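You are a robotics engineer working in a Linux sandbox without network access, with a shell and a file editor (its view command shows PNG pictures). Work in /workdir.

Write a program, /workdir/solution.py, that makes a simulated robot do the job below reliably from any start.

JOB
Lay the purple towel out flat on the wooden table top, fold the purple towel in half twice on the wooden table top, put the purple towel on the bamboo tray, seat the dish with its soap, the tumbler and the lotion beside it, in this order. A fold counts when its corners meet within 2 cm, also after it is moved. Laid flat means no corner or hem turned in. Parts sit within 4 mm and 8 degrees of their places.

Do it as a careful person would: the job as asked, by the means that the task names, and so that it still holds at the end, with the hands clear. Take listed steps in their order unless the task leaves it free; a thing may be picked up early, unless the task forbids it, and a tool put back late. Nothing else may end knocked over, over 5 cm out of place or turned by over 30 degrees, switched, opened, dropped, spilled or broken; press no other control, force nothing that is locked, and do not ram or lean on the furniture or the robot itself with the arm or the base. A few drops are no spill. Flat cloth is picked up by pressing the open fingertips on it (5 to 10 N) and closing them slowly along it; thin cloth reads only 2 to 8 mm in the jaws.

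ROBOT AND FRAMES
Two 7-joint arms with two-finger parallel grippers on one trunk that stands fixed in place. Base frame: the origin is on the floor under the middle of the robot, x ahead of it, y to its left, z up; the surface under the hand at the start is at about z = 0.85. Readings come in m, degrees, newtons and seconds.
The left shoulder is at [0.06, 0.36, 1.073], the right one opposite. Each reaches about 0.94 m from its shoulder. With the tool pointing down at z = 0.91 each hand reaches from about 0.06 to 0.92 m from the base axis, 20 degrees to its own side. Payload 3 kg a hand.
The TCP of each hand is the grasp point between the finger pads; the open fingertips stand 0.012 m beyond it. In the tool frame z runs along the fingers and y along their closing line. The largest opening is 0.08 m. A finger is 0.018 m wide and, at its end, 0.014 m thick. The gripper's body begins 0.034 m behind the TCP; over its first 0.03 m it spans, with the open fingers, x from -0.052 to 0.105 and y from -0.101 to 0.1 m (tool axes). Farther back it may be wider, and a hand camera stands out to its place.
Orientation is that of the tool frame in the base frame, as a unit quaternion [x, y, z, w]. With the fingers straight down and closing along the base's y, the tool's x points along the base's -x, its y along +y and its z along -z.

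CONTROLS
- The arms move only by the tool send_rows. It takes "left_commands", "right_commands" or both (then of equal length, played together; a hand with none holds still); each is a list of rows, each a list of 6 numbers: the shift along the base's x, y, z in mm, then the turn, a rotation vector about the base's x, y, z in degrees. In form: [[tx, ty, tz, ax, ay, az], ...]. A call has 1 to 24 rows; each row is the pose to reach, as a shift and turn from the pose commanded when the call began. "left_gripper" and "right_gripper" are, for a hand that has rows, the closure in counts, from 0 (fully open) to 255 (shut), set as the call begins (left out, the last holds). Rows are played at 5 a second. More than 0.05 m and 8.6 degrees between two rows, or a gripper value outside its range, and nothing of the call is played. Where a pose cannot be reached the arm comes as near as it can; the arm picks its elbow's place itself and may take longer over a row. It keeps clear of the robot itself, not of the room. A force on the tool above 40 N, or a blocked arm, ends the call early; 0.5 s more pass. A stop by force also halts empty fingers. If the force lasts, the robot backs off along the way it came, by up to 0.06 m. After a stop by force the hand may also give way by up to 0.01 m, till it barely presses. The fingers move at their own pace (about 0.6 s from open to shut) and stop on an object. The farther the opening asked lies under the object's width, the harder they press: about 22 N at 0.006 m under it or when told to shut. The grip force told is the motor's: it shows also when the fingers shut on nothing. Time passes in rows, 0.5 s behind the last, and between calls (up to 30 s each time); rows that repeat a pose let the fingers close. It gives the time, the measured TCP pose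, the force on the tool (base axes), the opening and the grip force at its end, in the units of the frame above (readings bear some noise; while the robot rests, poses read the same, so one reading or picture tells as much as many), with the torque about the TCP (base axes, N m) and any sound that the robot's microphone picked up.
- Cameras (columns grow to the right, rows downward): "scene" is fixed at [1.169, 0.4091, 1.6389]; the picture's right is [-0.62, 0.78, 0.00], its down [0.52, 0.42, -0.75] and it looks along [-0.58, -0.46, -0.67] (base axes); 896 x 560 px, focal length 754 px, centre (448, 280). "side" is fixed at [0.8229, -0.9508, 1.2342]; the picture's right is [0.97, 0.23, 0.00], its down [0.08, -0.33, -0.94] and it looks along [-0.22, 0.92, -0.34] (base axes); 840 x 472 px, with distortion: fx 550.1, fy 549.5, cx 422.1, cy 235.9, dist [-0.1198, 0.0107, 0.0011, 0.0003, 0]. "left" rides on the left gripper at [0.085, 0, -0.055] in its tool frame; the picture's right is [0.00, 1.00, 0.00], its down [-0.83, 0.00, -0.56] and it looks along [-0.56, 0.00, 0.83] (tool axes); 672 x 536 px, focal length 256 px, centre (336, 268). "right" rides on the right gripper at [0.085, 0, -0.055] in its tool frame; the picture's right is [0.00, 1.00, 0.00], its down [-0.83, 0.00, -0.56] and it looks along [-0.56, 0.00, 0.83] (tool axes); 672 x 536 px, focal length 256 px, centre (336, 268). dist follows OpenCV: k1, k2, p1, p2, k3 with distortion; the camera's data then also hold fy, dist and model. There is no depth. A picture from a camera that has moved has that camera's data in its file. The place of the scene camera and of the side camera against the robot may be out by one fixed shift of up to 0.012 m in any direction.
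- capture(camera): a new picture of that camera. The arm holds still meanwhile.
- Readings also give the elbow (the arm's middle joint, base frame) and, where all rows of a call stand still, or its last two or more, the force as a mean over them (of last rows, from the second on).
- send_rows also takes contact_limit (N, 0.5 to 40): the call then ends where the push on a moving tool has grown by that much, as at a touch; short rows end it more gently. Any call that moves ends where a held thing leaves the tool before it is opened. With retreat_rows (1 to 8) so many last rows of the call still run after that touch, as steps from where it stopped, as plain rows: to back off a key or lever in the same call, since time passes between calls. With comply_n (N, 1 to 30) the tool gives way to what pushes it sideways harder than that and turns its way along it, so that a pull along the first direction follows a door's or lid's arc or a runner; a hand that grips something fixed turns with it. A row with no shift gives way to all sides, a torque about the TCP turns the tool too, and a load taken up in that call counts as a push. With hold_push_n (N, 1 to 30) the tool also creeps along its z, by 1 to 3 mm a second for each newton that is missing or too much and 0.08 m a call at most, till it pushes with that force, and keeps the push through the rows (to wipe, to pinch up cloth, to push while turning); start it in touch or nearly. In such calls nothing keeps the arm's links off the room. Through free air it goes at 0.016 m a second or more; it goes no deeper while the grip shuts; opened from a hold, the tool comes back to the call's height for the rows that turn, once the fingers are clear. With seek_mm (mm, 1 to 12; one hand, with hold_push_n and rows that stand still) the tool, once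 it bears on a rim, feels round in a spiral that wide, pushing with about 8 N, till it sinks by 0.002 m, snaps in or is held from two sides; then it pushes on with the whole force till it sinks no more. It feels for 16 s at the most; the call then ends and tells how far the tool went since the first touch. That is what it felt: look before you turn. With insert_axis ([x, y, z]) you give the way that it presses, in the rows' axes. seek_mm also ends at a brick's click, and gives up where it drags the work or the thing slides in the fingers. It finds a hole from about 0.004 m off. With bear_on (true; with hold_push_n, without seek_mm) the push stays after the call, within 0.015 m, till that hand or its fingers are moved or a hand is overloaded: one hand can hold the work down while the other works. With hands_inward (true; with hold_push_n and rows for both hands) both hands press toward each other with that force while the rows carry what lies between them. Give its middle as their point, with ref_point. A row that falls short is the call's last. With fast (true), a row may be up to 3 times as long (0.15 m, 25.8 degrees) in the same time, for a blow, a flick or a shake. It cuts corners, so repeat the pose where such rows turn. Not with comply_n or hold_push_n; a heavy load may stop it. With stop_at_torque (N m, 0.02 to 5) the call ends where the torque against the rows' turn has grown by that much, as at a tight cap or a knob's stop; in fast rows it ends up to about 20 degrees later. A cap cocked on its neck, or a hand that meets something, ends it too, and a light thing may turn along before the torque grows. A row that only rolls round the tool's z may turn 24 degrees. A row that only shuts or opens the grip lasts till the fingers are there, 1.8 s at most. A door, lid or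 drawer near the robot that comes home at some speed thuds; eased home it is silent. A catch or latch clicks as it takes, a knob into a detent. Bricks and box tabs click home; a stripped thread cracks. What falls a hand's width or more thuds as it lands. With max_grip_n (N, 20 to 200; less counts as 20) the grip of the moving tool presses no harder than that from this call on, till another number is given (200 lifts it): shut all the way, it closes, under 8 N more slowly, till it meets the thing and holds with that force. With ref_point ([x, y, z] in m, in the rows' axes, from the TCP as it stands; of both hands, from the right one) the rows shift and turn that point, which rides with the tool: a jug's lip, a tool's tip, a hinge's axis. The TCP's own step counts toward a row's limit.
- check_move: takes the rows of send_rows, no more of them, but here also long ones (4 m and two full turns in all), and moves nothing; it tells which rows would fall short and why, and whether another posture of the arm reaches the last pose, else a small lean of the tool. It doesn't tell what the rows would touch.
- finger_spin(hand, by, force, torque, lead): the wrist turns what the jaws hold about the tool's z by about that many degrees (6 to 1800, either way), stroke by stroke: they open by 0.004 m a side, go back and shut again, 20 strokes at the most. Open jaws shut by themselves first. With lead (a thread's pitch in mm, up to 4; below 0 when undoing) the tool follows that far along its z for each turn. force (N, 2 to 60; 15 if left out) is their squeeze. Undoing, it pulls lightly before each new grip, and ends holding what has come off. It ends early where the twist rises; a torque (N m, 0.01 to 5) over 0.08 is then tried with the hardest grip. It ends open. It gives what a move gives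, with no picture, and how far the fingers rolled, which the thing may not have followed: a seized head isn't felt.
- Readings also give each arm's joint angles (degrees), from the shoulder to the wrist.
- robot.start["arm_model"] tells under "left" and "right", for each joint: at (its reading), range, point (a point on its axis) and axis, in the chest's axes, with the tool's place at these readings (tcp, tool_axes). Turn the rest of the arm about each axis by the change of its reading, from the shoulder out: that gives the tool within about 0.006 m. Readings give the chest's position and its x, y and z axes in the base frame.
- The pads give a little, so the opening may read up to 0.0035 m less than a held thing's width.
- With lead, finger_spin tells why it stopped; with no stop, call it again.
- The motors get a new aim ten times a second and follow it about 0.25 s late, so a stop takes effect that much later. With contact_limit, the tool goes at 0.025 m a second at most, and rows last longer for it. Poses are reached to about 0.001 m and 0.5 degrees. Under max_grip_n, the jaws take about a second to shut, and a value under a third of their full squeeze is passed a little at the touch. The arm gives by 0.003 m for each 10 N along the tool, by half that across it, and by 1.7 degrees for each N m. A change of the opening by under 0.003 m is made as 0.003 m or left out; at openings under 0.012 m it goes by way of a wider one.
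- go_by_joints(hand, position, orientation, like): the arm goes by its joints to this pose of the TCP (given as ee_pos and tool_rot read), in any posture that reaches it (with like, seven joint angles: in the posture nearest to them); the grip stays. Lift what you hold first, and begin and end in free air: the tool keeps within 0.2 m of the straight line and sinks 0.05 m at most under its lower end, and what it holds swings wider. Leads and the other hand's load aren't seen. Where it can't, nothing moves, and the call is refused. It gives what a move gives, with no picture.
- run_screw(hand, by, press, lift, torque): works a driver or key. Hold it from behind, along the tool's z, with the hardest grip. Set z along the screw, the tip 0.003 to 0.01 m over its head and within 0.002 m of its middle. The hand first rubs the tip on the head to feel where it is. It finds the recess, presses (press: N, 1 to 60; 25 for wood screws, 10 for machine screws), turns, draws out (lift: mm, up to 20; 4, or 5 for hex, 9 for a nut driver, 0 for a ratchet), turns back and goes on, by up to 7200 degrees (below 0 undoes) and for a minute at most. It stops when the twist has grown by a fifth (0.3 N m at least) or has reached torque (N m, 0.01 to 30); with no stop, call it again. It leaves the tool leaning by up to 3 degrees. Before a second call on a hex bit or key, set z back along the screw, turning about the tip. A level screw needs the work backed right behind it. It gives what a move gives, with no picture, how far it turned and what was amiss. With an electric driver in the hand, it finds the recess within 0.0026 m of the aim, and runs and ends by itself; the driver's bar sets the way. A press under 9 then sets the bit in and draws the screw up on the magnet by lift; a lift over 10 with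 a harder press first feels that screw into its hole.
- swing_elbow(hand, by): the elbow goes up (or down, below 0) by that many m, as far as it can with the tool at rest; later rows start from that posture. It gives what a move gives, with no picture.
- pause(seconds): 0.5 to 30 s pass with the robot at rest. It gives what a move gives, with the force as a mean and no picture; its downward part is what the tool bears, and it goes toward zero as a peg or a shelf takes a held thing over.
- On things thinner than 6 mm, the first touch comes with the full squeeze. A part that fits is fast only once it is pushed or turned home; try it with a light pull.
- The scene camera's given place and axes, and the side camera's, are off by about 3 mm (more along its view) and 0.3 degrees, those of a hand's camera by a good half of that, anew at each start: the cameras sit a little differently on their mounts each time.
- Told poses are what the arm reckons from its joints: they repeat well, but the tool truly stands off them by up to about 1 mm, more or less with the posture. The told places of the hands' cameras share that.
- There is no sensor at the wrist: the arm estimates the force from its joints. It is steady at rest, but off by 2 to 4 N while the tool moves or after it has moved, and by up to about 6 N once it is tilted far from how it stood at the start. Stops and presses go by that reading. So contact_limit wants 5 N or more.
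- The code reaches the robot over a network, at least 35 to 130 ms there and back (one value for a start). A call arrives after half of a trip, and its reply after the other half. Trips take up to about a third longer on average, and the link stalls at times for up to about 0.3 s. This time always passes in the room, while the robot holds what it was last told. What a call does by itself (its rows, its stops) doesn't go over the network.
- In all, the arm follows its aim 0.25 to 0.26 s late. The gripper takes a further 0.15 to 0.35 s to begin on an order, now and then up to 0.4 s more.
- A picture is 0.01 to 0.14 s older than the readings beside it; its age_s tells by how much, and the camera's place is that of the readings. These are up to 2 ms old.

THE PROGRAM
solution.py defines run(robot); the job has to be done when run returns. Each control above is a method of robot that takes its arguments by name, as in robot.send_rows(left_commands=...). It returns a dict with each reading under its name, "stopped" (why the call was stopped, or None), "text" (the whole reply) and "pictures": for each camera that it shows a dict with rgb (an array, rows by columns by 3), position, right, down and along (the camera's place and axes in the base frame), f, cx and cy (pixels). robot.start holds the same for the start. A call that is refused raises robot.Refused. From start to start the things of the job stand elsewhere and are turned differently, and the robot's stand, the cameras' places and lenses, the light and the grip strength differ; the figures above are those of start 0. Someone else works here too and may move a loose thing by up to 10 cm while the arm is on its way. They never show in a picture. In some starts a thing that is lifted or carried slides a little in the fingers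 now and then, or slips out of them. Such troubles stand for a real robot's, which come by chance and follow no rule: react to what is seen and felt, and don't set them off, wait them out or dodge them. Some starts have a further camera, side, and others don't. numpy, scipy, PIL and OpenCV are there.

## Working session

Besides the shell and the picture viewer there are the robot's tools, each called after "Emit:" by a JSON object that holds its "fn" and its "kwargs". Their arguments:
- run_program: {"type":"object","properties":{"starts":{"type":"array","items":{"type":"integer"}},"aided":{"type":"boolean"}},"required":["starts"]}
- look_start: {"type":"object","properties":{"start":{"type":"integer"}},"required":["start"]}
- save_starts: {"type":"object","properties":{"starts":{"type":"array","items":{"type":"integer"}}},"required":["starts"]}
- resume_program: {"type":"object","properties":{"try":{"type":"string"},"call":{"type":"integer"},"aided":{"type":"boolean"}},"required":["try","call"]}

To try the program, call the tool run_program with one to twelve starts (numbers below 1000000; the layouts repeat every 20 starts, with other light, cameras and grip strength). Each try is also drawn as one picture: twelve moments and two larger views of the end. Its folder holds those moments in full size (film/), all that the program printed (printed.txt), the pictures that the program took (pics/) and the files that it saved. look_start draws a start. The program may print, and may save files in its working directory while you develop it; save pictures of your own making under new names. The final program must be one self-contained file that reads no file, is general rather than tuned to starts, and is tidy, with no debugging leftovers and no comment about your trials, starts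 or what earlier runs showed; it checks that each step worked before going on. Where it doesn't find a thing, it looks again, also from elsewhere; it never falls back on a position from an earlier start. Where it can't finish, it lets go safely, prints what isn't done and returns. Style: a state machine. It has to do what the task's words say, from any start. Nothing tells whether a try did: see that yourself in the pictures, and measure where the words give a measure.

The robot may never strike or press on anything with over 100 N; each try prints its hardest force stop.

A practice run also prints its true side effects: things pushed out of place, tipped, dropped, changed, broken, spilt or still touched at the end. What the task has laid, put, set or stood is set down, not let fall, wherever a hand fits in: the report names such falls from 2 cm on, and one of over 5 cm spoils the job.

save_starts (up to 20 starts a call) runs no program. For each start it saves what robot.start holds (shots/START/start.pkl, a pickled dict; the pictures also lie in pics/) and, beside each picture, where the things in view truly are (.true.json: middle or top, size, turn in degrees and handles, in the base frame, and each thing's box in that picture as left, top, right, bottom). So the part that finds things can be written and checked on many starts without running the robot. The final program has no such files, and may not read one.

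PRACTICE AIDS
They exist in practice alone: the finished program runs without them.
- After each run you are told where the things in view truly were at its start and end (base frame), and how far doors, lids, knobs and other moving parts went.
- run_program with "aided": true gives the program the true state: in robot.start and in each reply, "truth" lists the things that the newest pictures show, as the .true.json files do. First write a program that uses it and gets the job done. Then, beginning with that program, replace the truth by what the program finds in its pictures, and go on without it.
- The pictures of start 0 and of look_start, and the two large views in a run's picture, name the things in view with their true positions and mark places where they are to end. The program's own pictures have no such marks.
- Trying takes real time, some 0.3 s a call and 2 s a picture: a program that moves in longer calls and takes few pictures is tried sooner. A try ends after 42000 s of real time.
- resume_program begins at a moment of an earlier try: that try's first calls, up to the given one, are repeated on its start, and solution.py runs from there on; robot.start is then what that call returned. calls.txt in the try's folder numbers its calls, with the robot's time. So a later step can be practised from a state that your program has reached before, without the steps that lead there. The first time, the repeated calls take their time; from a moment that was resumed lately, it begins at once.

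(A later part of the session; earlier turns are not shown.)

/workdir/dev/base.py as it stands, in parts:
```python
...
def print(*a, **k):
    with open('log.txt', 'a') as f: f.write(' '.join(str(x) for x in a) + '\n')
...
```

Emit:
{"fn": "run_program", "kwargs": {"starts": [300,303,305,307,308,311,312,314,316,317,318,319]}}

```text
start 300: the program ran to its end; ended at 318 s after 224 calls; force stops 0; side effects: none; picture: runs/059_start300/film.png
truly, at the start (base frame, m): purple towel middle [0.654, 0.28, 0.862], its own corners [[0.699, 0.144, 0.853], [0.707, 0.143, 0.871], [0.661, 0.422, 0.877], [0.587, 0.414, 0.853]], 31% lying open; wooden table top top [0.935, -0.3, 0.85], turned -90.0 degrees; bamboo tray top [0.815, -0.317, 0.856], turned -90.0 degrees; ribbed soap dish middle [0.608, -0.259, 0.864], turned 1.0 degrees; guest soap middle [0.611, -0.363, 0.867], turned -54.0 degrees; teal tumbler middle [0.613, -0.445, 0.894], turned -89.0 degrees; guest lotion bottle middle [0.591, -0.506, 0.894], turned -99.0 degrees; guest goods tray middle [0.611, -0.371, 0.854], turned -89.0 degrees; orange tablet middle [0.859, 0.335, 0.857], turned 90.0 degrees; pink tablet middle [0.88, 0.314, 0.857], turned 90.0 degrees; tablet dish middle [0.88, 0.335, 0.857], turned 90.0 degrees; white tablet middle [0.88, 0.356, 0.857], turned 90.0 degrees; yellow tablet middle [0.901, 0.335, 0.857], turned 90.0 degrees; foundation brush middle [0.96, 0.157, 0.857], turned 87.0 degrees; bamboo guest tray middle [0.815, -0.37, 0.863], turned -90.0 degrees; powder brush middle [1.0, 0.157, 0.86], turned 94.0 degrees
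truly, at the end (base frame, m): purple towel middle [0.812, -0.318, 0.868], its own corners [[0.721, -0.39, 0.87], [0.722, -0.38, 0.877], [0.719, -0.378, 0.861], [0.723, -0.381, 0.865]], 28% lying open; wooden table top top [0.935, -0.3, 0.85], turned -90.0 degrees; bamboo tray top [0.815, -0.316, 0.856], turned -90.0 degrees; ribbed soap dish middle [0.747, -0.477, 0.865], turned 90.0 degrees; guest soap middle [0.748, -0.479, 0.877], turned -91.0 degrees; teal tumbler middle [0.834, -0.478, 0.895], turned -89.0 degrees; guest lotion bottle middle [0.903, -0.478, 0.895], turned -100.0 degrees; bamboo guest tray middle [0.815, -0.37, 0.863], turned -90.0 degrees; guest goods tray middle [0.611, -0.371, 0.854], turned -89.0 degrees; orange tablet middle [0.859, 0.335, 0.857], turned 90.0 degrees; pink tablet middle [0.88, 0.314, 0.857], turned 90.0 degrees; tablet dish middle [0.88, 0.335, 0.857], turned 90.0 degrees; white tablet middle [0.88, 0.356, 0.857], turned 90.0 degrees; yellow tablet middle [0.901, 0.335, 0.857], turned 90.0 degrees; foundation brush middle [0.96, 0.157, 0.857], turned 87.0 degrees; powder brush middle [1.0, 0.157, 0.86], turned 94.0 degrees
truly, parts that move: nail lamp start button slides from 0 (shut) to 3 (open) mm: -0 at the start, -0 to -0 on the way, -0 at the end; tweezers leg turns from 6 (shut) to 0 (open) degrees: -0 at the start, -0 to -0 on the way, -0 at the end; battery tester button slides from 0 (shut) to 3 (open) mm: -0 at the start, -0 to -0 on the way, -0 at the end
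Done.

start 303: the program ran to its end; ended at 355 s after 254 calls; force stops 0; side effects: none; picture: runs/059_start303/film.png
truly, at the start (base frame, m): purple towel middle [0.565, 0.33, 0.862], its own corners [[0.61, 0.194, 0.853], [0.617, 0.193, 0.871], [0.572, 0.472, 0.877], [0.498, 0.464, 0.853]], 31% lying open; wooden table top top [0.835, -0.2, 0.85], turned -90.0 degrees; bamboo tray top [0.715, -0.217, 0.856], turned -90.0 degrees; ribbed soap dish middle [0.519, -0.174, 0.864], turned -2.0 degrees; guest soap middle [0.515, -0.278, 0.867], turned -57.0 degrees; teal tumbler middle [0.512, -0.36, 0.894], turned -92.0 degrees; guest lotion bottle middle [0.51, -0.426, 0.894], turned -92.0 degrees; guest goods tray middle [0.515, -0.286, 0.854], turned -92.0 degrees; bamboo guest tray middle [0.715, -0.27, 0.863], turned -90.0 degrees; worn brush head middle [0.948, 0.1, 1.043], turned -90.0 degrees; foundation brush middle [0.86, 0.257, 0.857], turned 87.0 degrees; pink tablet middle [0.78, 0.414, 0.857], turned 90.0 degrees; toothbrush button middle [0.935, 0.1, 0.95], slid to -0.0 (shut 0.0, open 0.003); orange tablet middle [0.759, 0.435, 0.857], turned 90.0 degrees; tablet dish middle [0.78, 0.435, 0.857], turned 90.0 degrees; powder brush middle [0.9, 0.257, 0.86], turned 94.0 degrees
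truly, at the end (base frame, m): purple towel middle [0.708, -0.221, 0.868], its own corners [[0.616, -0.287, 0.87], [0.617, -0.277, 0.878], [0.611, -0.279, 0.862], [0.619, -0.285, 0.864]], 28% lying open; wooden table top top [0.835, -0.2, 0.85], turned -90.0 degrees; bamboo tray top [0.715, -0.217, 0.856], turned -90.0 degrees; ribbed soap dish middle [0.647, -0.378, 0.865], turned -90.0 degrees; guest soap middle [0.647, -0.378, 0.877], turned -90.0 degrees; teal tumbler middle [0.734, -0.379, 0.895], turned -92.0 degrees; guest lotion bottle middle [0.803, -0.378, 0.895], turned -92.0 degrees; bamboo guest tray middle [0.715, -0.27, 0.863], turned -90.0 degrees; guest goods tray middle [0.515, -0.286, 0.854], turned -92.0 degrees; orange tablet middle [0.759, 0.435, 0.857], turned 90.0 degrees; pink tablet middle [0.78, 0.414, 0.857], turned 90.0 degrees; tablet dish middle [0.78, 0.435, 0.857], turned 90.0 degrees; white tablet middle [0.78, 0.456, 0.857], turned 90.0 degrees; yellow tablet middle [0.801, 0.435, 0.857], turned 90.0 degrees; foundation brush middle [0.86, 0.257, 0.857], turned 87.0 degrees; nail lamp start button middle [1.017, -0.451, 0.958], slid to -0.0 (shut 0.0, open 0.003)
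truly, parts that move: toothbrush button slides from 0 (shut) to 3 (open) mm: -0 at the start, -0 to -0 on the way, -0 at the end; tweezers leg turns from 6 (shut) to 0 (open) degrees: -0 at the start, -0 to -0 on the way, -0 at the end; battery tester button slides from 0 (shut) to 3 (open) mm: -0 at the start, -0 to -0 on the way, -0 at the end; nail lamp start button slides from 0 (shut) to 3 (open) mm: -0 at the start, -0 to -0 on the way, -0 at the end
put_item: stopped in row 4 (right hand): the held thing left the tool; the commanded pose is now the measured one
put_item: stopped in row 4 (right hand): the held thing left the tool; the commanded pose is now the measured one
Done.

start 305: the program ran to its end; ended at 333 s after 223 calls; force stops 0; side effects: none; picture: runs/059_start305/film.png
truly, at the start (base frame, m): purple towel middle [0.672, 0.428, 0.862], its own corners [[0.669, 0.285, 0.853], [0.676, 0.282, 0.871], [0.726, 0.56, 0.878], [0.654, 0.577, 0.853]], 31% lying open; wooden table top top [0.885, -0.1, 0.85], turned -90.0 degrees; bamboo tray top [0.765, -0.117, 0.856], turned -90.0 degrees; ribbed soap dish middle [0.546, -0.081, 0.864], turned 4.0 degrees; guest soap middle [0.554, -0.185, 0.867], turned -51.0 degrees; teal tumbler middle [0.56, -0.267, 0.894], turned -86.0 degrees; guest lotion bottle middle [0.566, -0.333, 0.894], turned -86.0 degrees; guest goods tray middle [0.555, -0.193, 0.854], turned -86.0 degrees; bamboo guest tray middle [0.765, -0.17, 0.863], turned -90.0 degrees
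truly, at the end (base frame, m): purple towel middle [0.76, -0.12, 0.868], its own corners [[0.668, -0.187, 0.871], [0.664, -0.174, 0.878], [0.665, -0.18, 0.861], [0.671, -0.182, 0.866]], 27% lying open; wooden table top top [0.885, -0.1, 0.85], turned -90.0 degrees; bamboo tray top [0.765, -0.116, 0.856], turned -90.0 degrees; ribbed soap dish middle [0.697, -0.279, 0.865], turned -90.0 degrees; guest soap middle [0.696, -0.278, 0.877], turned -90.0 degrees; teal tumbler middle [0.784, -0.278, 0.895], turned -86.0 degrees; guest lotion bottle middle [0.852, -0.278, 0.895], turned -86.0 degrees; bamboo guest tray middle [0.765, -0.17, 0.863], turned -90.0 degrees; guest goods tray middle [0.555, -0.193, 0.854], turned -86.0 degrees; orange tablet middle [0.809, 0.535, 0.857], turned 90.0 degrees; pink tablet middle [0.83, 0.514, 0.857], turned 90.0 degrees; tablet dish middle [0.83, 0.535, 0.857], turned 90.0 degrees; white tablet middle [0.83, 0.556, 0.857], turned 90.0 degrees; yellow tablet middle [0.851, 0.535, 0.857], turned 90.0 degrees; foundation brush middle [0.91, 0.357, 0.857], turned 87.0 degrees; nail lamp start button middle [1.067, -0.351, 0.958], slid to -0.0 (shut 0.0, open 0.003)
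truly, parts that move: nail lamp start button slides from 0 (shut) to 3 (open) mm: -0 at the start, -0 to -0 on the way, -0 at the end; tweezers leg turns from 6 (shut) to 0 (open) degrees: -0 at the start, -0 to -0 on the way, -0 at the end; battery tester button slides from 0 (shut) to 3 (open) mm: -0 at the start, -0 to -0 on the way, -0 at the end; toothbrush button slides from 0 (shut) to 3 (open) mm: -0 at the start, -0 to -0 on the way, -0 at the end
put_item: stopped in row 19 (right hand): the held thing left the tool; the commanded pose is now the measured one
Done.

start 307: the program ran to its end; ended at 350 s after 242 calls; force stops 0; side effects: none; picture: runs/059_start307/film.png
truly, at the start (base frame, m): purple towel middle [0.584, 0.321, 0.862], its own corners [[0.658, 0.198, 0.853], [0.665, 0.198, 0.871], [0.56, 0.461, 0.877], [0.49, 0.437, 0.853]], 31% lying open; wooden table top top [0.835, -0.25, 0.85], turned -90.0 degrees; bamboo tray top [0.715, -0.267, 0.856], turned -90.0 degrees; ribbed soap dish middle [0.494, -0.233, 0.864], turned 3.0 degrees; guest soap middle [0.501, -0.337, 0.867], turned -52.0 degrees; teal tumbler middle [0.505, -0.419, 0.894], turned -87.0 degrees; guest lotion bottle middle [0.509, -0.485, 0.894], turned -87.0 degrees; guest goods tray middle [0.501, -0.345, 0.854], turned -87.0 degrees; bamboo guest tray middle [0.715, -0.32, 0.863], turned -90.0 degrees; foundation brush middle [0.86, 0.207, 0.857], turned 87.0 degrees; pink tablet middle [0.78, 0.364, 0.857], turned 90.0 degrees; orange tablet middle [0.759, 0.385, 0.857], turned 90.0 degrees; worn brush head middle [0.948, 0.05, 1.043], turned -90.0 degrees; tablet dish middle [0.78, 0.385, 0.857], turned 90.0 degrees; toothbrush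 button middle [0.935, 0.05, 0.95], slid to -0.0 (shut 0.0, open 0.003); powder brush middle [0.9, 0.207, 0.86], turned 94.0 degrees
truly, at the end (base frame, m): purple towel middle [0.724, -0.267, 0.868], its own corners [[0.635, -0.335, 0.871], [0.634, -0.326, 0.877], [0.628, -0.327, 0.863], [0.639, -0.336, 0.864]], 28% lying open; wooden table top top [0.835, -0.25, 0.85], turned -90.0 degrees; bamboo tray top [0.715, -0.267, 0.856], turned -90.0 degrees; ribbed soap dish middle [0.646, -0.429, 0.865], turned 90.0 degrees; guest soap middle [0.647, -0.429, 0.877], turned -90.0 degrees; teal tumbler middle [0.735, -0.428, 0.895], turned -85.0 degrees; guest lotion bottle middle [0.803, -0.428, 0.895], turned -87.0 degrees; bamboo guest tray middle [0.715, -0.32, 0.863], turned -90.0 degrees; guest goods tray middle [0.501, -0.345, 0.854], turned -87.0 degrees; orange tablet middle [0.759, 0.385, 0.857], turned 90.0 degrees; pink tablet middle [0.78, 0.364, 0.857], turned 90.0 degrees; tablet dish middle [0.78, 0.385, 0.857], turned 90.0 degrees; foundation brush middle [0.86, 0.207, 0.857], turned 87.0 degrees; powder brush middle [0.9, 0.207, 0.86], turned 94.0 degrees; water jug middle [0.767, 0.55, 0.915], turned 180.0 degrees; nail lamp start button middle [1.017, -0.501, 0.958], slid to -0.0 (shut 0.0, open 0.003)
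truly, parts that move: toothbrush button slides from 0 (shut) to 3 (open) mm: -0 at the start, -0 to -0 on the way, -0 at the end; nail lamp start button slides from 0 (shut) to 3 (open) mm: -0 at the start, -0 to -0 on the way, -0 at the end; tweezers leg turns from 6 (shut) to 0 (open) degrees: -0 at the start, -0 to -0 on the way, -0 at the end; battery tester button slides from 0 (shut) to 3 (open) mm: -0 at the start, -0 to -0 on the way, -0 at the end
put_item: stopped in row 6 (right hand): the held thing left the tool; the commanded pose is now the measured one
put_item: stopped in row 4 (right hand): the held thing left the tool; the commanded pose is now the measured one
Done.

start 308: the program ran to its end; ended at 360 s after 261 calls; force stops 0; side effects: none; picture: runs/059_start308/film.png
truly, at the start (base frame, m): purple towel middle [0.601, 0.437, 0.862], its own corners [[0.604, 0.294, 0.853], [0.611, 0.291, 0.871], [0.65, 0.571, 0.878], [0.577, 0.585, 0.853]], 31% lying open; wooden table top top [0.835, -0.15, 0.85], turned -90.0 degrees; bamboo tray top [0.715, -0.167, 0.856], turned -90.0 degrees; ribbed soap dish middle [0.515, -0.108, 0.864], turned 0.0 degrees; guest soap middle [0.515, -0.212, 0.867], turned -55.0 degrees; teal tumbler middle [0.515, -0.294, 0.894], turned -90.0 degrees; guest lotion bottle middle [0.543, -0.358, 0.894], turned 152.0 degrees; guest goods tray middle [0.515, -0.22, 0.854], turned -90.0 degrees; worn brush head middle [0.948, 0.15, 1.043], turned -90.0 degrees; foundation brush middle [0.86, 0.307, 0.857], turned 87.0 degrees; bamboo guest tray middle [0.715, -0.22, 0.863], turned -90.0 degrees; toothbrush button middle [0.935, 0.15, 0.95], slid to -0.0 (shut 0.0, open 0.003); pink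 tablet middle [0.78, 0.464, 0.857], turned 90.0 degrees; orange tablet middle [0.759, 0.485, 0.857], turned 90.0 degrees; powder brush middle [0.9, 0.307, 0.86], turned 94.0 degrees; new brush head middle [0.912, 0.1, 0.892], turned 90.0 degrees
truly, at the end (base frame, m): purple towel middle [0.71, -0.169, 0.868], its own corners [[0.619, -0.239, 0.87], [0.617, -0.225, 0.878], [0.617, -0.23, 0.86], [0.621, -0.234, 0.865]], 27% lying open; wooden table top top [0.835, -0.15, 0.85], turned -90.0 degrees; bamboo tray top [0.715, -0.167, 0.856], turned -90.0 degrees; ribbed soap dish middle [0.646, -0.328, 0.865], turned 90.0 degrees; guest soap middle [0.647, -0.328, 0.877], turned -90.0 degrees; teal tumbler middle [0.734, -0.328, 0.895], turned -90.0 degrees; guest lotion bottle middle [0.802, -0.328, 0.895], turned 152.0 degrees; bamboo guest tray middle [0.715, -0.22, 0.863], turned -90.0 degrees; guest goods tray middle [0.515, -0.22, 0.854], turned -90.0 degrees; orange tablet middle [0.759, 0.485, 0.857], turned 90.0 degrees; pink tablet middle [0.78, 0.464, 0.857], turned 90.0 degrees; tablet dish middle [0.78, 0.485, 0.857], turned 90.0 degrees; white tablet middle [0.78, 0.506, 0.857], turned 90.0 degrees; yellow tablet middle [0.801, 0.485, 0.857], turned 90.0 degrees; foundation brush middle [0.86, 0.307, 0.857], turned 87.0 degrees; nail lamp start button middle [1.017, -0.401, 0.958], slid to -0.0 (shut 0.0, open 0.003)
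truly, parts that move: toothbrush button slides from 0 (shut) to 3 (open) mm: -0 at the start, -0 to -0 on the way, -0 at the end; nail lamp start button slides from 0 (shut) to 3 (open) mm: -0 at the start, -0 to -0 on the way, -0 at the end; tweezers leg turns from 6 (shut) to 0 (open) degrees: -0 at the start, -0 to -0 on the way, -0 at the end; battery tester button slides from 0 (shut) to 3 (open) mm: -0 at the start, -0 to -0 on the way, -0 at the end
put_item: stopped in row 16 (right hand): the held thing left the tool; the commanded pose is now the measured one
put_item: stopped in row 4 (right hand): the held thing left the tool; the commanded pose is now the measured one
Done.

start 311: the program ran to its end; ended at 334 s after 224 calls; force stops 0; side effects: none; picture: runs/059_start311/film.png
truly, at the start (base frame, m): purple towel middle [0.547, 0.232, 0.862], its own corners [[0.593, 0.096, 0.853], [0.601, 0.095, 0.871], [0.553, 0.375, 0.878], [0.479, 0.365, 0.853]], 31% lying open; wooden table top top [0.785, -0.3, 0.85], turned -90.0 degrees; bamboo tray top [0.665, -0.317, 0.856], turned -90.0 degrees; ribbed soap dish middle [0.467, -0.257, 0.864], turned -3.0 degrees; guest soap middle [0.461, -0.36, 0.867], turned -58.0 degrees; teal tumbler middle [0.457, -0.442, 0.894], turned -93.0 degrees; guest lotion bottle middle [0.453, -0.508, 0.894], turned -93.0 degrees; worn brush head middle [0.898, 0.0, 1.043], turned -90.0 degrees; toothbrush button middle [0.885, 0.0, 0.95], slid to -0.0 (shut 0.0, open 0.003); foundation brush middle [0.81, 0.157, 0.857], turned 87.0 degrees; powder brush middle [0.85, 0.157, 0.86], turned 94.0 degrees; bamboo guest tray middle [0.665, -0.37, 0.863], turned -90.0 degrees; pink tablet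 middle [0.73, 0.314, 0.857], turned 90.0 degrees; electric toothbrush middle [0.9, 0.0, 0.925], turned -90.0 degrees; guest goods tray middle [0.461, -0.368, 0.854], turned -93.0 degrees; new brush head middle [0.862, -0.05, 0.892], turned 90.0 degrees
truly, at the end (base frame, m): purple towel middle [0.66, -0.319, 0.868], its own corners [[0.573, -0.385, 0.872], [0.564, -0.372, 0.876], [0.568, -0.383, 0.862], [0.572, -0.388, 0.865]], 28% lying open; wooden table top top [0.785, -0.3, 0.85], turned -90.0 degrees; bamboo tray top [0.665, -0.317, 0.856], turned -90.0 degrees; ribbed soap dish middle [0.597, -0.478, 0.865], turned -90.0 degrees; guest soap middle [0.597, -0.477, 0.877], turned -90.0 degrees; teal tumbler middle [0.684, -0.478, 0.895], turned -93.0 degrees; guest lotion bottle middle [0.753, -0.479, 0.895], turned -93.0 degrees; bamboo guest tray middle [0.665, -0.37, 0.863], turned -90.0 degrees; orange tablet middle [0.709, 0.335, 0.857], turned 90.0 degrees; pink tablet middle [0.73, 0.314, 0.857], turned 90.0 degrees; tablet dish middle [0.73, 0.335, 0.857], turned 90.0 degrees; white tablet middle [0.73, 0.356, 0.857], turned 90.0 degrees; yellow tablet middle [0.751, 0.335, 0.857], turned 90.0 degrees; guest goods tray middle [0.461, -0.368, 0.854], turned -93.0 degrees; foundation brush middle [0.81, 0.157, 0.857], turned 87.0 degrees; powder brush middle [0.85, 0.157, 0.86], turned 94.0 degrees
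truly, parts that move: toothbrush button slides from 0 (shut) to 3 (open) mm: -0 at the start, -0 to -0 on the way, -0 at the end; tweezers leg turns from 6 (shut) to 0 (open) degrees: -0 at the start, -0 to -0 on the way, -0 at the end; battery tester button slides from 0 (shut) to 3 (open) mm: -0 at the start, -0 to -0 on the way, -0 at the end
fold_twice: a pose was out of reach
Done.

start 312: the program ran to its end; ended at 288 s after 212 calls; force stops 0; side effects: none; picture: runs/059_start312/film.png
truly, at the start (base frame, m): purple towel middle [0.683, 0.444, 0.862], its own corners [[0.679, 0.301, 0.853], [0.686, 0.298, 0.871], [0.738, 0.576, 0.878], [0.666, 0.593, 0.853]], 31% lying open; wooden table top top [0.935, -0.1, 0.85], turned -90.0 degrees; bamboo tray top [0.815, -0.117, 0.856], turned -90.0 degrees; ribbed soap dish middle [0.617, -0.063, 0.864], turned -3.0 degrees; guest soap middle [0.611, -0.167, 0.867], turned -58.0 degrees; teal tumbler middle [0.606, -0.249, 0.894], turned -93.0 degrees; guest lotion bottle middle [0.603, -0.315, 0.894], turned -93.0 degrees; guest goods tray middle [0.61, -0.175, 0.854], turned -93.0 degrees; bamboo guest tray middle [0.815, -0.17, 0.863], turned -90.0 degrees
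truly, at the end (base frame, m): purple towel middle [0.816, -0.117, 0.868], its own corners [[0.725, -0.19, 0.869], [0.729, -0.182, 0.877], [0.722, -0.175, 0.862], [0.729, -0.184, 0.863]], 28% lying open; wooden table top top [0.935, -0.1, 0.85], turned -90.0 degrees; bamboo tray top [0.815, -0.117, 0.856], turned -90.0 degrees; ribbed soap dish middle [0.746, -0.279, 0.865], turned -90.0 degrees; guest soap middle [0.745, -0.279, 0.877], turned -90.0 degrees; teal tumbler middle [0.834, -0.278, 0.895], turned -93.0 degrees; guest lotion bottle middle [0.903, -0.278, 0.895], turned -93.0 degrees; bamboo guest tray middle [0.815, -0.17, 0.863], turned -90.0 degrees; guest goods tray middle [0.61, -0.175, 0.854], turned -93.0 degrees; orange tablet middle [0.859, 0.535, 0.857], turned 90.0 degrees; pink tablet middle [0.88, 0.514, 0.857], turned 90.0 degrees; tablet dish middle [0.88, 0.535, 0.857], turned 90.0 degrees; white tablet middle [0.88, 0.556, 0.857], turned 90.0 degrees; yellow tablet middle [0.901, 0.535, 0.857], turned 90.0 degrees; foundation brush middle [0.96, 0.357, 0.857], turned 87.0 degrees; powder brush middle [1.0, 0.357, 0.86], turned 94.0 degrees
truly, parts that move: nail lamp start button slides from 0 (shut) to 3 (open) mm: -0 at the start, -0 to -0 on the way, -0 at the end; tweezers leg turns from 6 (shut) to 0 (open) degrees: -0 at the start, -0 to -0 on the way, -0 at the end; battery tester button slides from 0 (shut) to 3 (open) mm: -0 at the start, -0 to -0 on the way, -0 at the end; toothbrush button slides from 0 (shut) to 3 (open) mm: -0 at the start, -0 to -0 on the way, -0 at the end
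Done.

start 314: the program ran to its end; ended at 300 s after 215 calls; force stops 0; side effects: none; picture: runs/059_start314/film.png
truly, at the start (base frame, m): purple towel middle [0.607, 0.227, 0.862], its own corners [[0.652, 0.091, 0.853], [0.659, 0.09, 0.871], [0.614, 0.369, 0.877], [0.54, 0.361, 0.853]], 31% lying open; wooden table top top [0.885, -0.25, 0.85], turned -90.0 degrees; bamboo tray top [0.765, -0.267, 0.856], turned -90.0 degrees; ribbed soap dish middle [0.545, -0.21, 0.864], turned 2.0 degrees; guest soap middle [0.549, -0.314, 0.867], turned -53.0 degrees; teal tumbler middle [0.552, -0.396, 0.894], turned -88.0 degrees; guest lotion bottle middle [0.554, -0.461, 0.894], turned -88.0 degrees; guest goods tray middle [0.549, -0.322, 0.854], turned -88.0 degrees; bamboo guest tray middle [0.765, -0.32, 0.863], turned -90.0 degrees; foundation brush middle [0.91, 0.207, 0.857], turned 87.0 degrees; worn brush head middle [0.998, 0.05, 1.043], turned -90.0 degrees; pink tablet middle [0.83, 0.364, 0.857], turned 90.0 degrees; toothbrush button middle [0.985, 0.05, 0.95], slid to -0.0 (shut 0.0, open 0.003); orange tablet middle [0.809, 0.385, 0.857], turned 90.0 degrees; tablet dish middle [0.83, 0.385, 0.857], turned 90.0 degrees; powder brush middle [0.95, 0.207, 0.86], turned 94.0 degrees
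truly, at the end (base frame, m): purple towel middle [0.764, -0.264, 0.868], its own corners [[0.671, -0.337, 0.869], [0.674, -0.328, 0.876], [0.68, -0.323, 0.859], [0.677, -0.333, 0.864]], 27% lying open; wooden table top top [0.885, -0.25, 0.85], turned -90.0 degrees; bamboo tray top [0.765, -0.266, 0.856], turned -90.0 degrees; ribbed soap dish middle [0.697, -0.428, 0.865], turned 90.0 degrees; guest soap middle [0.697, -0.428, 0.877], turned -90.0 degrees; teal tumbler middle [0.784, -0.428, 0.895], turned -88.0 degrees; guest lotion bottle middle [0.853, -0.428, 0.895], turned -88.0 degrees; bamboo guest tray middle [0.765, -0.32, 0.863], turned -90.0 degrees; guest goods tray middle [0.549, -0.322, 0.854], turned -88.0 degrees; orange tablet middle [0.809, 0.385, 0.857], turned 90.0 degrees; pink tablet middle [0.83, 0.364, 0.857], turned 90.0 degrees; tablet dish middle [0.83, 0.385, 0.857], turned 90.0 degrees; white tablet middle [0.83, 0.406, 0.857], turned 90.0 degrees; yellow tablet middle [0.851, 0.385, 0.857], turned 90.0 degrees; foundation brush middle [0.91, 0.207, 0.857], turned 87.0 degrees; powder brush middle [0.95, 0.207, 0.86], turned 94.0 degrees
truly, parts that move: toothbrush button slides from 0 (shut) to 3 (open) mm: -0 at the start, -0 to -0 on the way, -0 at the end; nail lamp start button slides from 0 (shut) to 3 (open) mm: -0 at the start, -0 to -0 on the way, -0 at the end; tweezers leg turns from 6 (shut) to 0 (open) degrees: -0 at the start, -0 to -0 on the way, -0 at the end; battery tester button slides from 0 (shut) to 3 (open) mm: -0 at the start, -0 to -0 on the way, -0 at the end
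Done.

start 316: the program ran to its end; ended at 338 s after 226 calls; force stops 0; side effects: none; picture: runs/059_start316/film.png
truly, at the start (base frame, m): purple towel middle [0.628, 0.323, 0.862], its own corners [[0.635, 0.181, 0.853], [0.642, 0.177, 0.871], [0.673, 0.459, 0.878], [0.599, 0.47, 0.853]], 31% lying open; wooden table top top [0.885, -0.15, 0.85], turned -90.0 degrees; bamboo tray top [0.765, -0.166, 0.856], turned -90.0 degrees; ribbed soap dish middle [0.552, -0.128, 0.864], turned -2.0 degrees; guest soap middle [0.548, -0.232, 0.867], turned -57.0 degrees; teal tumbler middle [0.544, -0.314, 0.894], turned -92.0 degrees; guest lotion bottle middle [0.542, -0.38, 0.894], turned -92.0 degrees; guest goods tray middle [0.547, -0.24, 0.854], turned -92.0 degrees; bamboo guest tray middle [0.765, -0.22, 0.863], turned -90.0 degrees; worn brush head middle [0.998, 0.15, 1.043], turned -90.0 degrees; toothbrush button middle [0.985, 0.15, 0.95], slid to -0.0 (shut 0.0, open 0.003); foundation brush middle [0.91, 0.307, 0.857], turned 87.0 degrees; pink tablet middle [0.83, 0.464, 0.857], turned 90.0 degrees; new brush head middle [0.962, 0.1, 0.892], turned 90.0 degrees; orange tablet middle [0.809, 0.485, 0.857], turned 90.0 degrees; electric toothbrush middle [1.0, 0.15, 0.925], turned -90.0 degrees
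truly, at the end (base frame, m): purple towel middle [0.766, -0.166, 0.868], its own corners [[0.672, -0.238, 0.871], [0.676, -0.226, 0.877], [0.681, -0.23, 0.859], [0.681, -0.234, 0.865]], 27% lying open; wooden table top top [0.885, -0.15, 0.85], turned -90.0 degrees; bamboo tray top [0.765, -0.166, 0.856], turned -90.0 degrees; ribbed soap dish middle [0.698, -0.329, 0.865], turned -90.0 degrees; guest soap middle [0.697, -0.329, 0.877], turned -90.0 degrees; teal tumbler middle [0.784, -0.328, 0.895], turned -92.0 degrees; guest lotion bottle middle [0.854, -0.328, 0.895], turned -92.0 degrees; bamboo guest tray middle [0.765, -0.22, 0.863], turned -90.0 degrees; guest goods tray middle [0.547, -0.24, 0.854], turned -92.0 degrees; orange tablet middle [0.809, 0.485, 0.857], turned 90.0 degrees; pink tablet middle [0.83, 0.464, 0.857], turned 90.0 degrees; tablet dish middle [0.83, 0.485, 0.857], turned 90.0 degrees; white tablet middle [0.83, 0.506, 0.857], turned 90.0 degrees; yellow tablet middle [0.851, 0.485, 0.857], turned 90.0 degrees; foundation brush middle [0.91, 0.307, 0.857], turned 87.0 degrees; nail lamp start button middle [1.067, -0.401, 0.958], slid to -0.0 (shut 0.0, open 0.003)
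truly, parts that move: toothbrush button slides from 0 (shut) to 3 (open) mm: -0 at the start, -0 to -0 on the way, -0 at the end; nail lamp start button slides from 0 (shut) to 3 (open) mm: -0 at the start, -0 to -0 on the way, -0 at the end; tweezers leg turns from 6 (shut) to 0 (open) degrees: -0 at the start, -0 to -0 on the way, -0 at the end; battery tester button slides from 0 (shut) to 3 (open) mm: -0 at the start, -0 to -0 on the way, -0 at the end
Done.

start 317: the program ran to its end; ended at 319 s after 233 calls; force stops 0; side effects: none; picture: runs/059_start317/film.png
truly, at the start (base frame, m): purple towel middle [0.706, 0.242, 0.862], its own corners [[0.727, 0.101, 0.853], [0.734, 0.098, 0.871], [0.737, 0.381, 0.878], [0.663, 0.386, 0.853]], 31% lying open; wooden table top top [0.935, -0.25, 0.85], turned -90.0 degrees; bamboo tray top [0.815, -0.267, 0.856], turned -90.0 degrees; ribbed soap dish middle [0.62, -0.235, 0.864], turned -2.0 degrees; guest soap middle [0.617, -0.339, 0.867], turned -57.0 degrees; teal tumbler middle [0.614, -0.421, 0.894], turned -92.0 degrees; guest lotion bottle middle [0.611, -0.487, 0.894], turned -92.0 degrees; guest goods tray middle [0.616, -0.347, 0.854], turned -92.0 degrees; bamboo guest tray middle [0.815, -0.32, 0.863], turned -90.0 degrees; orange tablet middle [0.859, 0.385, 0.857], turned 90.0 degrees
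truly, at the end (base frame, m): purple towel middle [0.809, -0.269, 0.868], its own corners [[0.718, -0.338, 0.87], [0.718, -0.326, 0.878], [0.711, -0.328, 0.862], [0.716, -0.33, 0.867]], 28% lying open; wooden table top top [0.935, -0.25, 0.85], turned -90.0 degrees; bamboo tray top [0.815, -0.267, 0.856], turned -90.0 degrees; ribbed soap dish middle [0.747, -0.428, 0.865], turned -90.0 degrees; guest soap middle [0.747, -0.427, 0.877], turned -90.0 degrees; teal tumbler middle [0.834, -0.428, 0.895], turned -92.0 degrees; guest lotion bottle middle [0.903, -0.429, 0.895], turned -92.0 degrees; bamboo guest tray middle [0.815, -0.32, 0.863], turned -90.0 degrees; guest goods tray middle [0.616, -0.347, 0.854], turned -92.0 degrees; orange tablet middle [0.859, 0.385, 0.857], turned 90.0 degrees; pink tablet middle [0.88, 0.364, 0.857], turned 90.0 degrees; tablet dish middle [0.88, 0.385, 0.857], turned 90.0 degrees; white tablet middle [0.88, 0.406, 0.857], turned 90.0 degrees; yellow tablet middle [0.901, 0.385, 0.857], turned 90.0 degrees; foundation brush middle [0.96, 0.207, 0.857], turned 87.0 degrees; powder brush middle [1.0, 0.207, 0.86], turned 94.0 degrees
truly, parts that move: nail lamp start button slides from 0 (shut) to 3 (open) mm: -0 at the start, -0 to -0 on the way, -0 at the end; tweezers leg turns from 6 (shut) to 0 (open) degrees: -0 at the start, -0 to -0 on the way, -0 at the end; battery tester button slides from 0 (shut) to 3 (open) mm: -0 at the start, -0 to -0 on the way, -0 at the end; toothbrush button slides from 0 (shut) to 3 (open) mm: -0 at the start, -0 to -0 on the way, -0 at the end
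Done.

start 318: the program ran to its end; ended at 312 s after 228 calls; force stops 0; side effects: none; picture: runs/059_start318/film.png
truly, at the start (base frame, m): purple towel middle [0.548, 0.47, 0.862], its own corners [[0.604, 0.338, 0.853], [0.611, 0.337, 0.871], [0.544, 0.612, 0.877], [0.471, 0.598, 0.853]], 31% lying open; wooden table top top [0.785, -0.1, 0.85], turned -90.0 degrees; bamboo tray top [0.665, -0.117, 0.856], turned -90.0 degrees; ribbed soap dish middle [0.459, -0.057, 0.864], turned -4.0 degrees; guest soap middle [0.452, -0.16, 0.867], turned -59.0 degrees; teal tumbler middle [0.447, -0.242, 0.894], turned -94.0 degrees; guest lotion bottle middle [0.443, -0.308, 0.894], turned -94.0 degrees; guest goods tray middle [0.452, -0.168, 0.854], turned -94.0 degrees; bamboo guest tray middle [0.665, -0.17, 0.863], turned -90.0 degrees; worn brush head middle [0.898, 0.2, 1.043], turned -90.0 degrees; toothbrush button middle [0.885, 0.2, 0.95], slid to -0.0 (shut 0.0, open 0.003); foundation brush middle [0.81, 0.357, 0.857], turned 87.0 degrees; pink tablet middle [0.73, 0.514, 0.857], turned 90.0 degrees; orange tablet middle [0.709, 0.535, 0.857], turned 90.0 degrees; powder brush middle [0.85, 0.357, 0.86], turned 94.0 degrees; electric toothbrush middle [0.9, 0.2, 0.925], turned -90.0 degrees
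truly, at the end (base frame, m): purple towel middle [0.666, -0.115, 0.868], its own corners [[0.578, -0.19, 0.869], [0.582, -0.183, 0.877], [0.574, -0.175, 0.861], [0.578, -0.182, 0.865]], 27% lying open; wooden table top top [0.785, -0.1, 0.85], turned -90.0 degrees; bamboo tray top [0.665, -0.116, 0.856], turned -90.0 degrees; ribbed soap dish middle [0.597, -0.279, 0.865], turned -90.0 degrees; guest soap middle [0.596, -0.28, 0.877], turned -90.0 degrees; teal tumbler middle [0.685, -0.278, 0.895], turned -94.0 degrees; guest lotion bottle middle [0.753, -0.278, 0.895], turned -94.0 degrees; bamboo guest tray middle [0.665, -0.17, 0.863], turned -90.0 degrees; orange tablet middle [0.709, 0.535, 0.857], turned 90.0 degrees; pink tablet middle [0.73, 0.514, 0.857], turned 90.0 degrees; tablet dish middle [0.73, 0.535, 0.857], turned 90.0 degrees; white tablet middle [0.73, 0.556, 0.857], turned 90.0 degrees; yellow tablet middle [0.751, 0.535, 0.857], turned 90.0 degrees; guest goods tray middle [0.452, -0.168, 0.854], turned -94.0 degrees; foundation brush middle [0.81, 0.357, 0.857], turned 87.0 degrees; powder brush middle [0.85, 0.357, 0.86], turned 94.0 degrees
truly, parts that move: toothbrush button slides from 0 (shut) to 3 (open) mm: -0 at the start, -0 to -0 on the way, -0 at the end; nail lamp start button slides from 0 (shut) to 3 (open) mm: -0 at the start, -0 to -0 on the way, -0 at the end; tweezers leg turns from 6 (shut) to 0 (open) degrees: -0 at the start, -0 to -0 on the way, -0 at the end; battery tester button slides from 0 (shut) to 3 (open) mm: -0 at the start, -0 to -0 on the way, -0 at the end
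Done.

start 319: the program ran to its end; ended at 322 s after 225 calls; force stops 0; side effects: none; picture: runs/059_start319/film.png
truly, at the start (base frame, m): purple towel middle [0.624, 0.351, 0.862], its own corners [[0.624, 0.208, 0.853], [0.631, 0.205, 0.871], [0.675, 0.485, 0.878], [0.602, 0.5, 0.853]], 31% lying open; wooden table top top [0.835, -0.2, 0.85], turned -90.0 degrees; bamboo tray top [0.715, -0.216, 0.856], turned -90.0 degrees; ribbed soap dish middle [0.494, -0.182, 0.864], turned 0.0 degrees; guest soap middle [0.495, -0.286, 0.867], turned -55.0 degrees; teal tumbler middle [0.495, -0.368, 0.894], turned -90.0 degrees; guest lotion bottle middle [0.496, -0.434, 0.894], turned -90.0 degrees; guest goods tray middle [0.495, -0.294, 0.854], turned -90.0 degrees; bamboo guest tray middle [0.715, -0.27, 0.863], turned -90.0 degrees; orange tablet middle [0.759, 0.435, 0.857], turned 90.0 degrees; pink tablet middle [0.78, 0.414, 0.857], turned 90.0 degrees; foundation brush middle [0.86, 0.257, 0.857], turned 87.0 degrees; tablet dish middle [0.78, 0.435, 0.857], turned 90.0 degrees; worn brush head middle [0.948, 0.1, 1.043], turned -90.0 degrees; white tablet middle [0.78, 0.456, 0.857], turned 90.0 degrees; yellow tablet middle [0.801, 0.435, 0.857], turned 90.0 degrees
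truly, at the end (base frame, m): purple towel middle [0.711, -0.218, 0.868], its own corners [[0.619, -0.285, 0.871], [0.617, -0.274, 0.877], [0.617, -0.28, 0.862], [0.624, -0.284, 0.865]], 28% lying open; wooden table top top [0.835, -0.2, 0.85], turned -90.0 degrees; bamboo tray top [0.715, -0.216, 0.856], turned -90.0 degrees; ribbed soap dish middle [0.648, -0.379, 0.865], turned 90.0 degrees; guest soap middle [0.648, -0.379, 0.877], turned -90.0 degrees; teal tumbler middle [0.734, -0.378, 0.895], turned -90.0 degrees; guest lotion bottle middle [0.803, -0.377, 0.895], turned -89.0 degrees; bamboo guest tray middle [0.715, -0.27, 0.863], turned -90.0 degrees; guest goods tray middle [0.495, -0.294, 0.854], turned -90.0 degrees; orange tablet middle [0.759, 0.435, 0.857], turned 90.0 degrees; pink tablet middle [0.78, 0.414, 0.857], turned 90.0 degrees; tablet dish middle [0.78, 0.435, 0.857], turned 90.0 degrees; white tablet middle [0.78, 0.456, 0.857], turned 90.0 degrees; yellow tablet middle [0.801, 0.435, 0.857], turned 90.0 degrees; foundation brush middle [0.86, 0.257, 0.857], turned 87.0 degrees; nail lamp start button middle [1.017, -0.451, 0.958], slid to -0.0 (shut 0.0, open 0.003)
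truly, parts that move: nail lamp start button slides from 0 (shut) to 3 (open) mm: -0 at the start, -0 to -0 on the way, -0 at the end; tweezers leg turns from 6 (shut) to 0 (open) degrees: -0 at the start, -0 to -0 on the way, -0 at the end; battery tester button slides from 0 (shut) to 3 (open) mm: -0 at the start, -0 to -0 on the way, -0 at the end
Done.
```

```bash
cd /workdir && python - <<'E'
import numpy as np, itertools
D={300:([[0.721,-0.39,0.87],[0.722,-0.38,0.877],[0.719,-0.378,0.861],[0.723,-0.381,0.865]],(.815,-.37),[(.747,-.477),(.748,-.479),(.834,-.478),(.903,-.478)]),
303:([[0.616,-0.287,0.87],[0.617,-0.277,0.878],[0.611,-0.279,0.862],[0.619,-0.285,0.864]],(.715,-.27),[(.647,-.378),(.647,-.378),(.734,-.379),(.803,-.378)]),
305:([[0.668,-0.187,0.871],[0.664,-0.174,0.878],[0.665,-0.18,0.861],[0.671,-0.182,0.866]],(.765,-.17),[(.697,-.279),(.696,-.278),(.784,-.278),(.852,-.278)]),
307:([[0.635,-0.335,0.871],[0.634,-0.326,0.877],[0.628,-0.327,0.863],[0.639,-0.336,0.864]],(.715,-.32),[(.646,-.429),(.647,-.429),(.735,-.428),(.803,-.428)]),
308:([[0.619,-0.239,0.87],[0.617,-0.225,0.878],[0.617,-0.23,0.86],[0.621,-0.234,0.865]],(.715,-.22),[(.646,-.328),(.647,-.328),(.734,-.328),(.802,-.328)]),
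311:([[0.573,-0.385,0.872],[0.564,-0.372,0.876],[0.568,-0.383,0.862],[0.572,-0.388,0.865]],(.665,-.37),[(.597,-.478),(.597,-.477),(.684,-.478),(.753,-.479)]),
312:([[0.725,-0.19,0.869],[0.729,-0.182,0.877],[0.722,-0.175,0.862],[0.729,-0.184,0.863]],(.815,-.17),[(.746,-.279),(.745,-.279),(.834,-.278),(.903,-.278)]),
314:([[0.671,-0.337,0.869],[0.674,-0.328,0.876],[0.68,-0.323,0.859],[0.677,-0.333,0.864]],(.765,-.32),[(.697,-.428),(.697,-.428),(.784,-.428),(.853,-.428)]),
316:([[0.672,-0.238,0.871],[0.676,-0.226,0.877],[0.681,-0.23,0.859],[0.681,-0.234,0.865]],(.765,-.22),[(.698,-.329),(.697,-.329),(.784,-.328),(.854,-.328)]),
317:([[0.718,-0.338,0.87],[0.718,-0.326,0.878],[0.711,-0.328,0.862],[0.716,-0.33,0.867]],(.815,-.32),[(.747,-.428),(.747,-.427),(.834,-.428),(.903,-.429)]),
318:([[0.578,-0.19,0.869],[0.582,-0.183,0.877],[0.574,-0.175,0.861],[0.578,-0.182,0.865]],(.665,-.17),[(.597,-.279),(.596,-.28),(.685,-.278),(.753,-.278)]),
319:([[0.619,-0.285,0.871],[0.617,-0.274,0.877],[0.617,-0.28,0.862],[0.624,-0.284,0.865]],(.715,-.27),[(.648,-.379),(.648,-.379),(.734,-.378),(.803,-.377)])}
for s,(c,t,g) in D.items():
    c=np.array(c)*1000; d=lambda i,j,n=3: np.linalg.norm((c[i]-c[j])[:n])
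    seats=np.array(t)+[[-.068,-.108],[-.068,-.108],[.019,-.108],[.088,-.108]]
    print(s,'meeting pairs 3D',[round(d(*p),1) for p in((0,1),(2,3),(0,3),(1,2))],'any pair xy %.1f 3D %.1f'%tuple(max(d(i,j,n) for i,j in itertools.combinations(range(4),2)) for n in (2,3)),'parts %.1f'%(1000*np.linalg.norm(np.array(g)-seats,axis=1).max()))
E
ls runs/059_start308/film | tr '\n' ' '; cmp solution.py runs/059_start308/solution.py && echo same_as_run
```

```text
300 meeting pairs 3D [np.float64(12.2), np.float64(6.4), np.float64(10.5), np.float64(16.4)] any pair xy 12.2 3D 16.4 parts 1.4
303 meeting pairs 3D [np.float64(12.8), np.float64(10.2), np.float64(7.0), np.float64(17.2)] any pair xy 10.0 3D 17.2 parts 1.0
305 meeting pairs 3D [np.float64(15.3), np.float64(8.1), np.float64(7.7), np.float64(18.1)] any pair xy 13.6 3D 18.1 parts 1.0
307 meeting pairs 3D [np.float64(10.9), np.float64(14.2), np.float64(8.1), np.float64(15.3)] any pair xy 14.2 3D 17.1 parts 1.4
308 meeting pairs 3D [np.float64(16.2), np.float64(7.5), np.float64(7.3), np.float64(18.7)] any pair xy 14.1 3D 18.7 parts 1.0
311 meeting pairs 3D [np.float64(16.3), np.float64(7.1), np.float64(7.7), np.float64(18.2)] any pair xy 17.9 3D 21.0 parts 1.0
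312 meeting pairs 3D [np.float64(12.0), np.float64(11.4), np.float64(9.4), np.float64(18.0)] any pair xy 15.3 3D 18.0 parts 2.2
314 meeting pairs 3D [np.float64(11.8), np.float64(11.6), np.float64(8.8), np.float64(18.7)] any pair xy 16.6 3D 19.4 parts 0.0
316 meeting pairs 3D [np.float64(14.0), np.float64(7.2), np.float64(11.5), np.float64(19.1)] any pair xy 12.6 3D 19.1 parts 1.4
317 meeting pairs 3D [np.float64(14.4), np.float64(7.3), np.float64(8.8), np.float64(17.6)] any pair xy 12.2 3D 17.6 parts 1.0
318 meeting pairs 3D [np.float64(11.4), np.float64(9.0), np.float64(8.9), np.float64(19.6)] any pair xy 15.5 3D 19.6 parts 2.2
319 meeting pairs 3D [np.float64(12.7), np.float64(8.6), np.float64(7.9), np.float64(16.2)] any pair xy 12.2 3D 17.1 parts 1.4
00_0s.png 01_22s.png 02_41s.png 03_65s.png 04_90s.png 05_110s.png 06_138s.png 07_166s.png 08_208s.png 09_256s.png 10_302s.png 11_360s.png same_as_run
```

View /workdir/runs/059_start308/film.png

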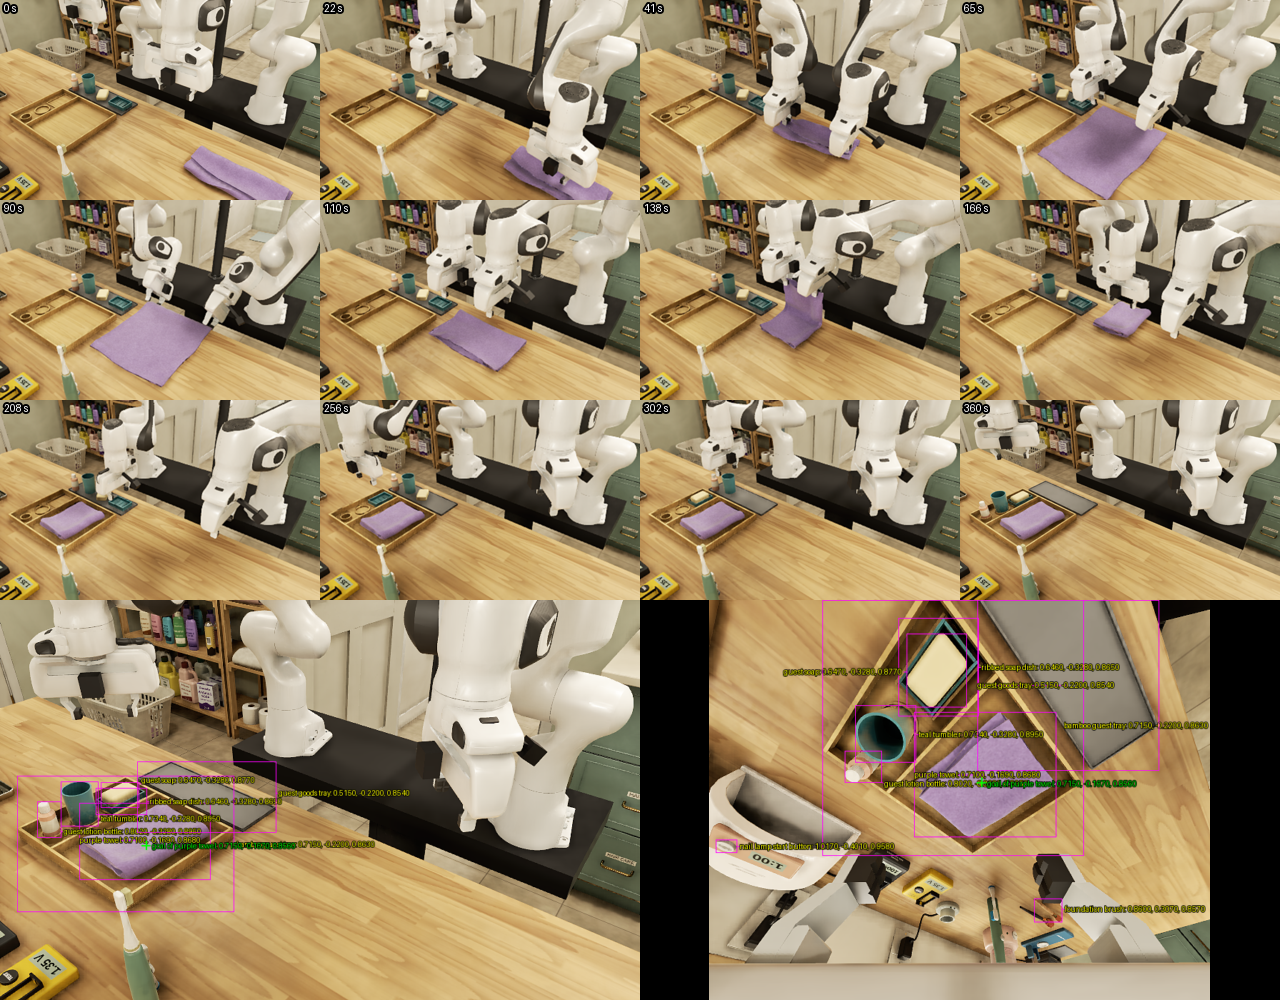

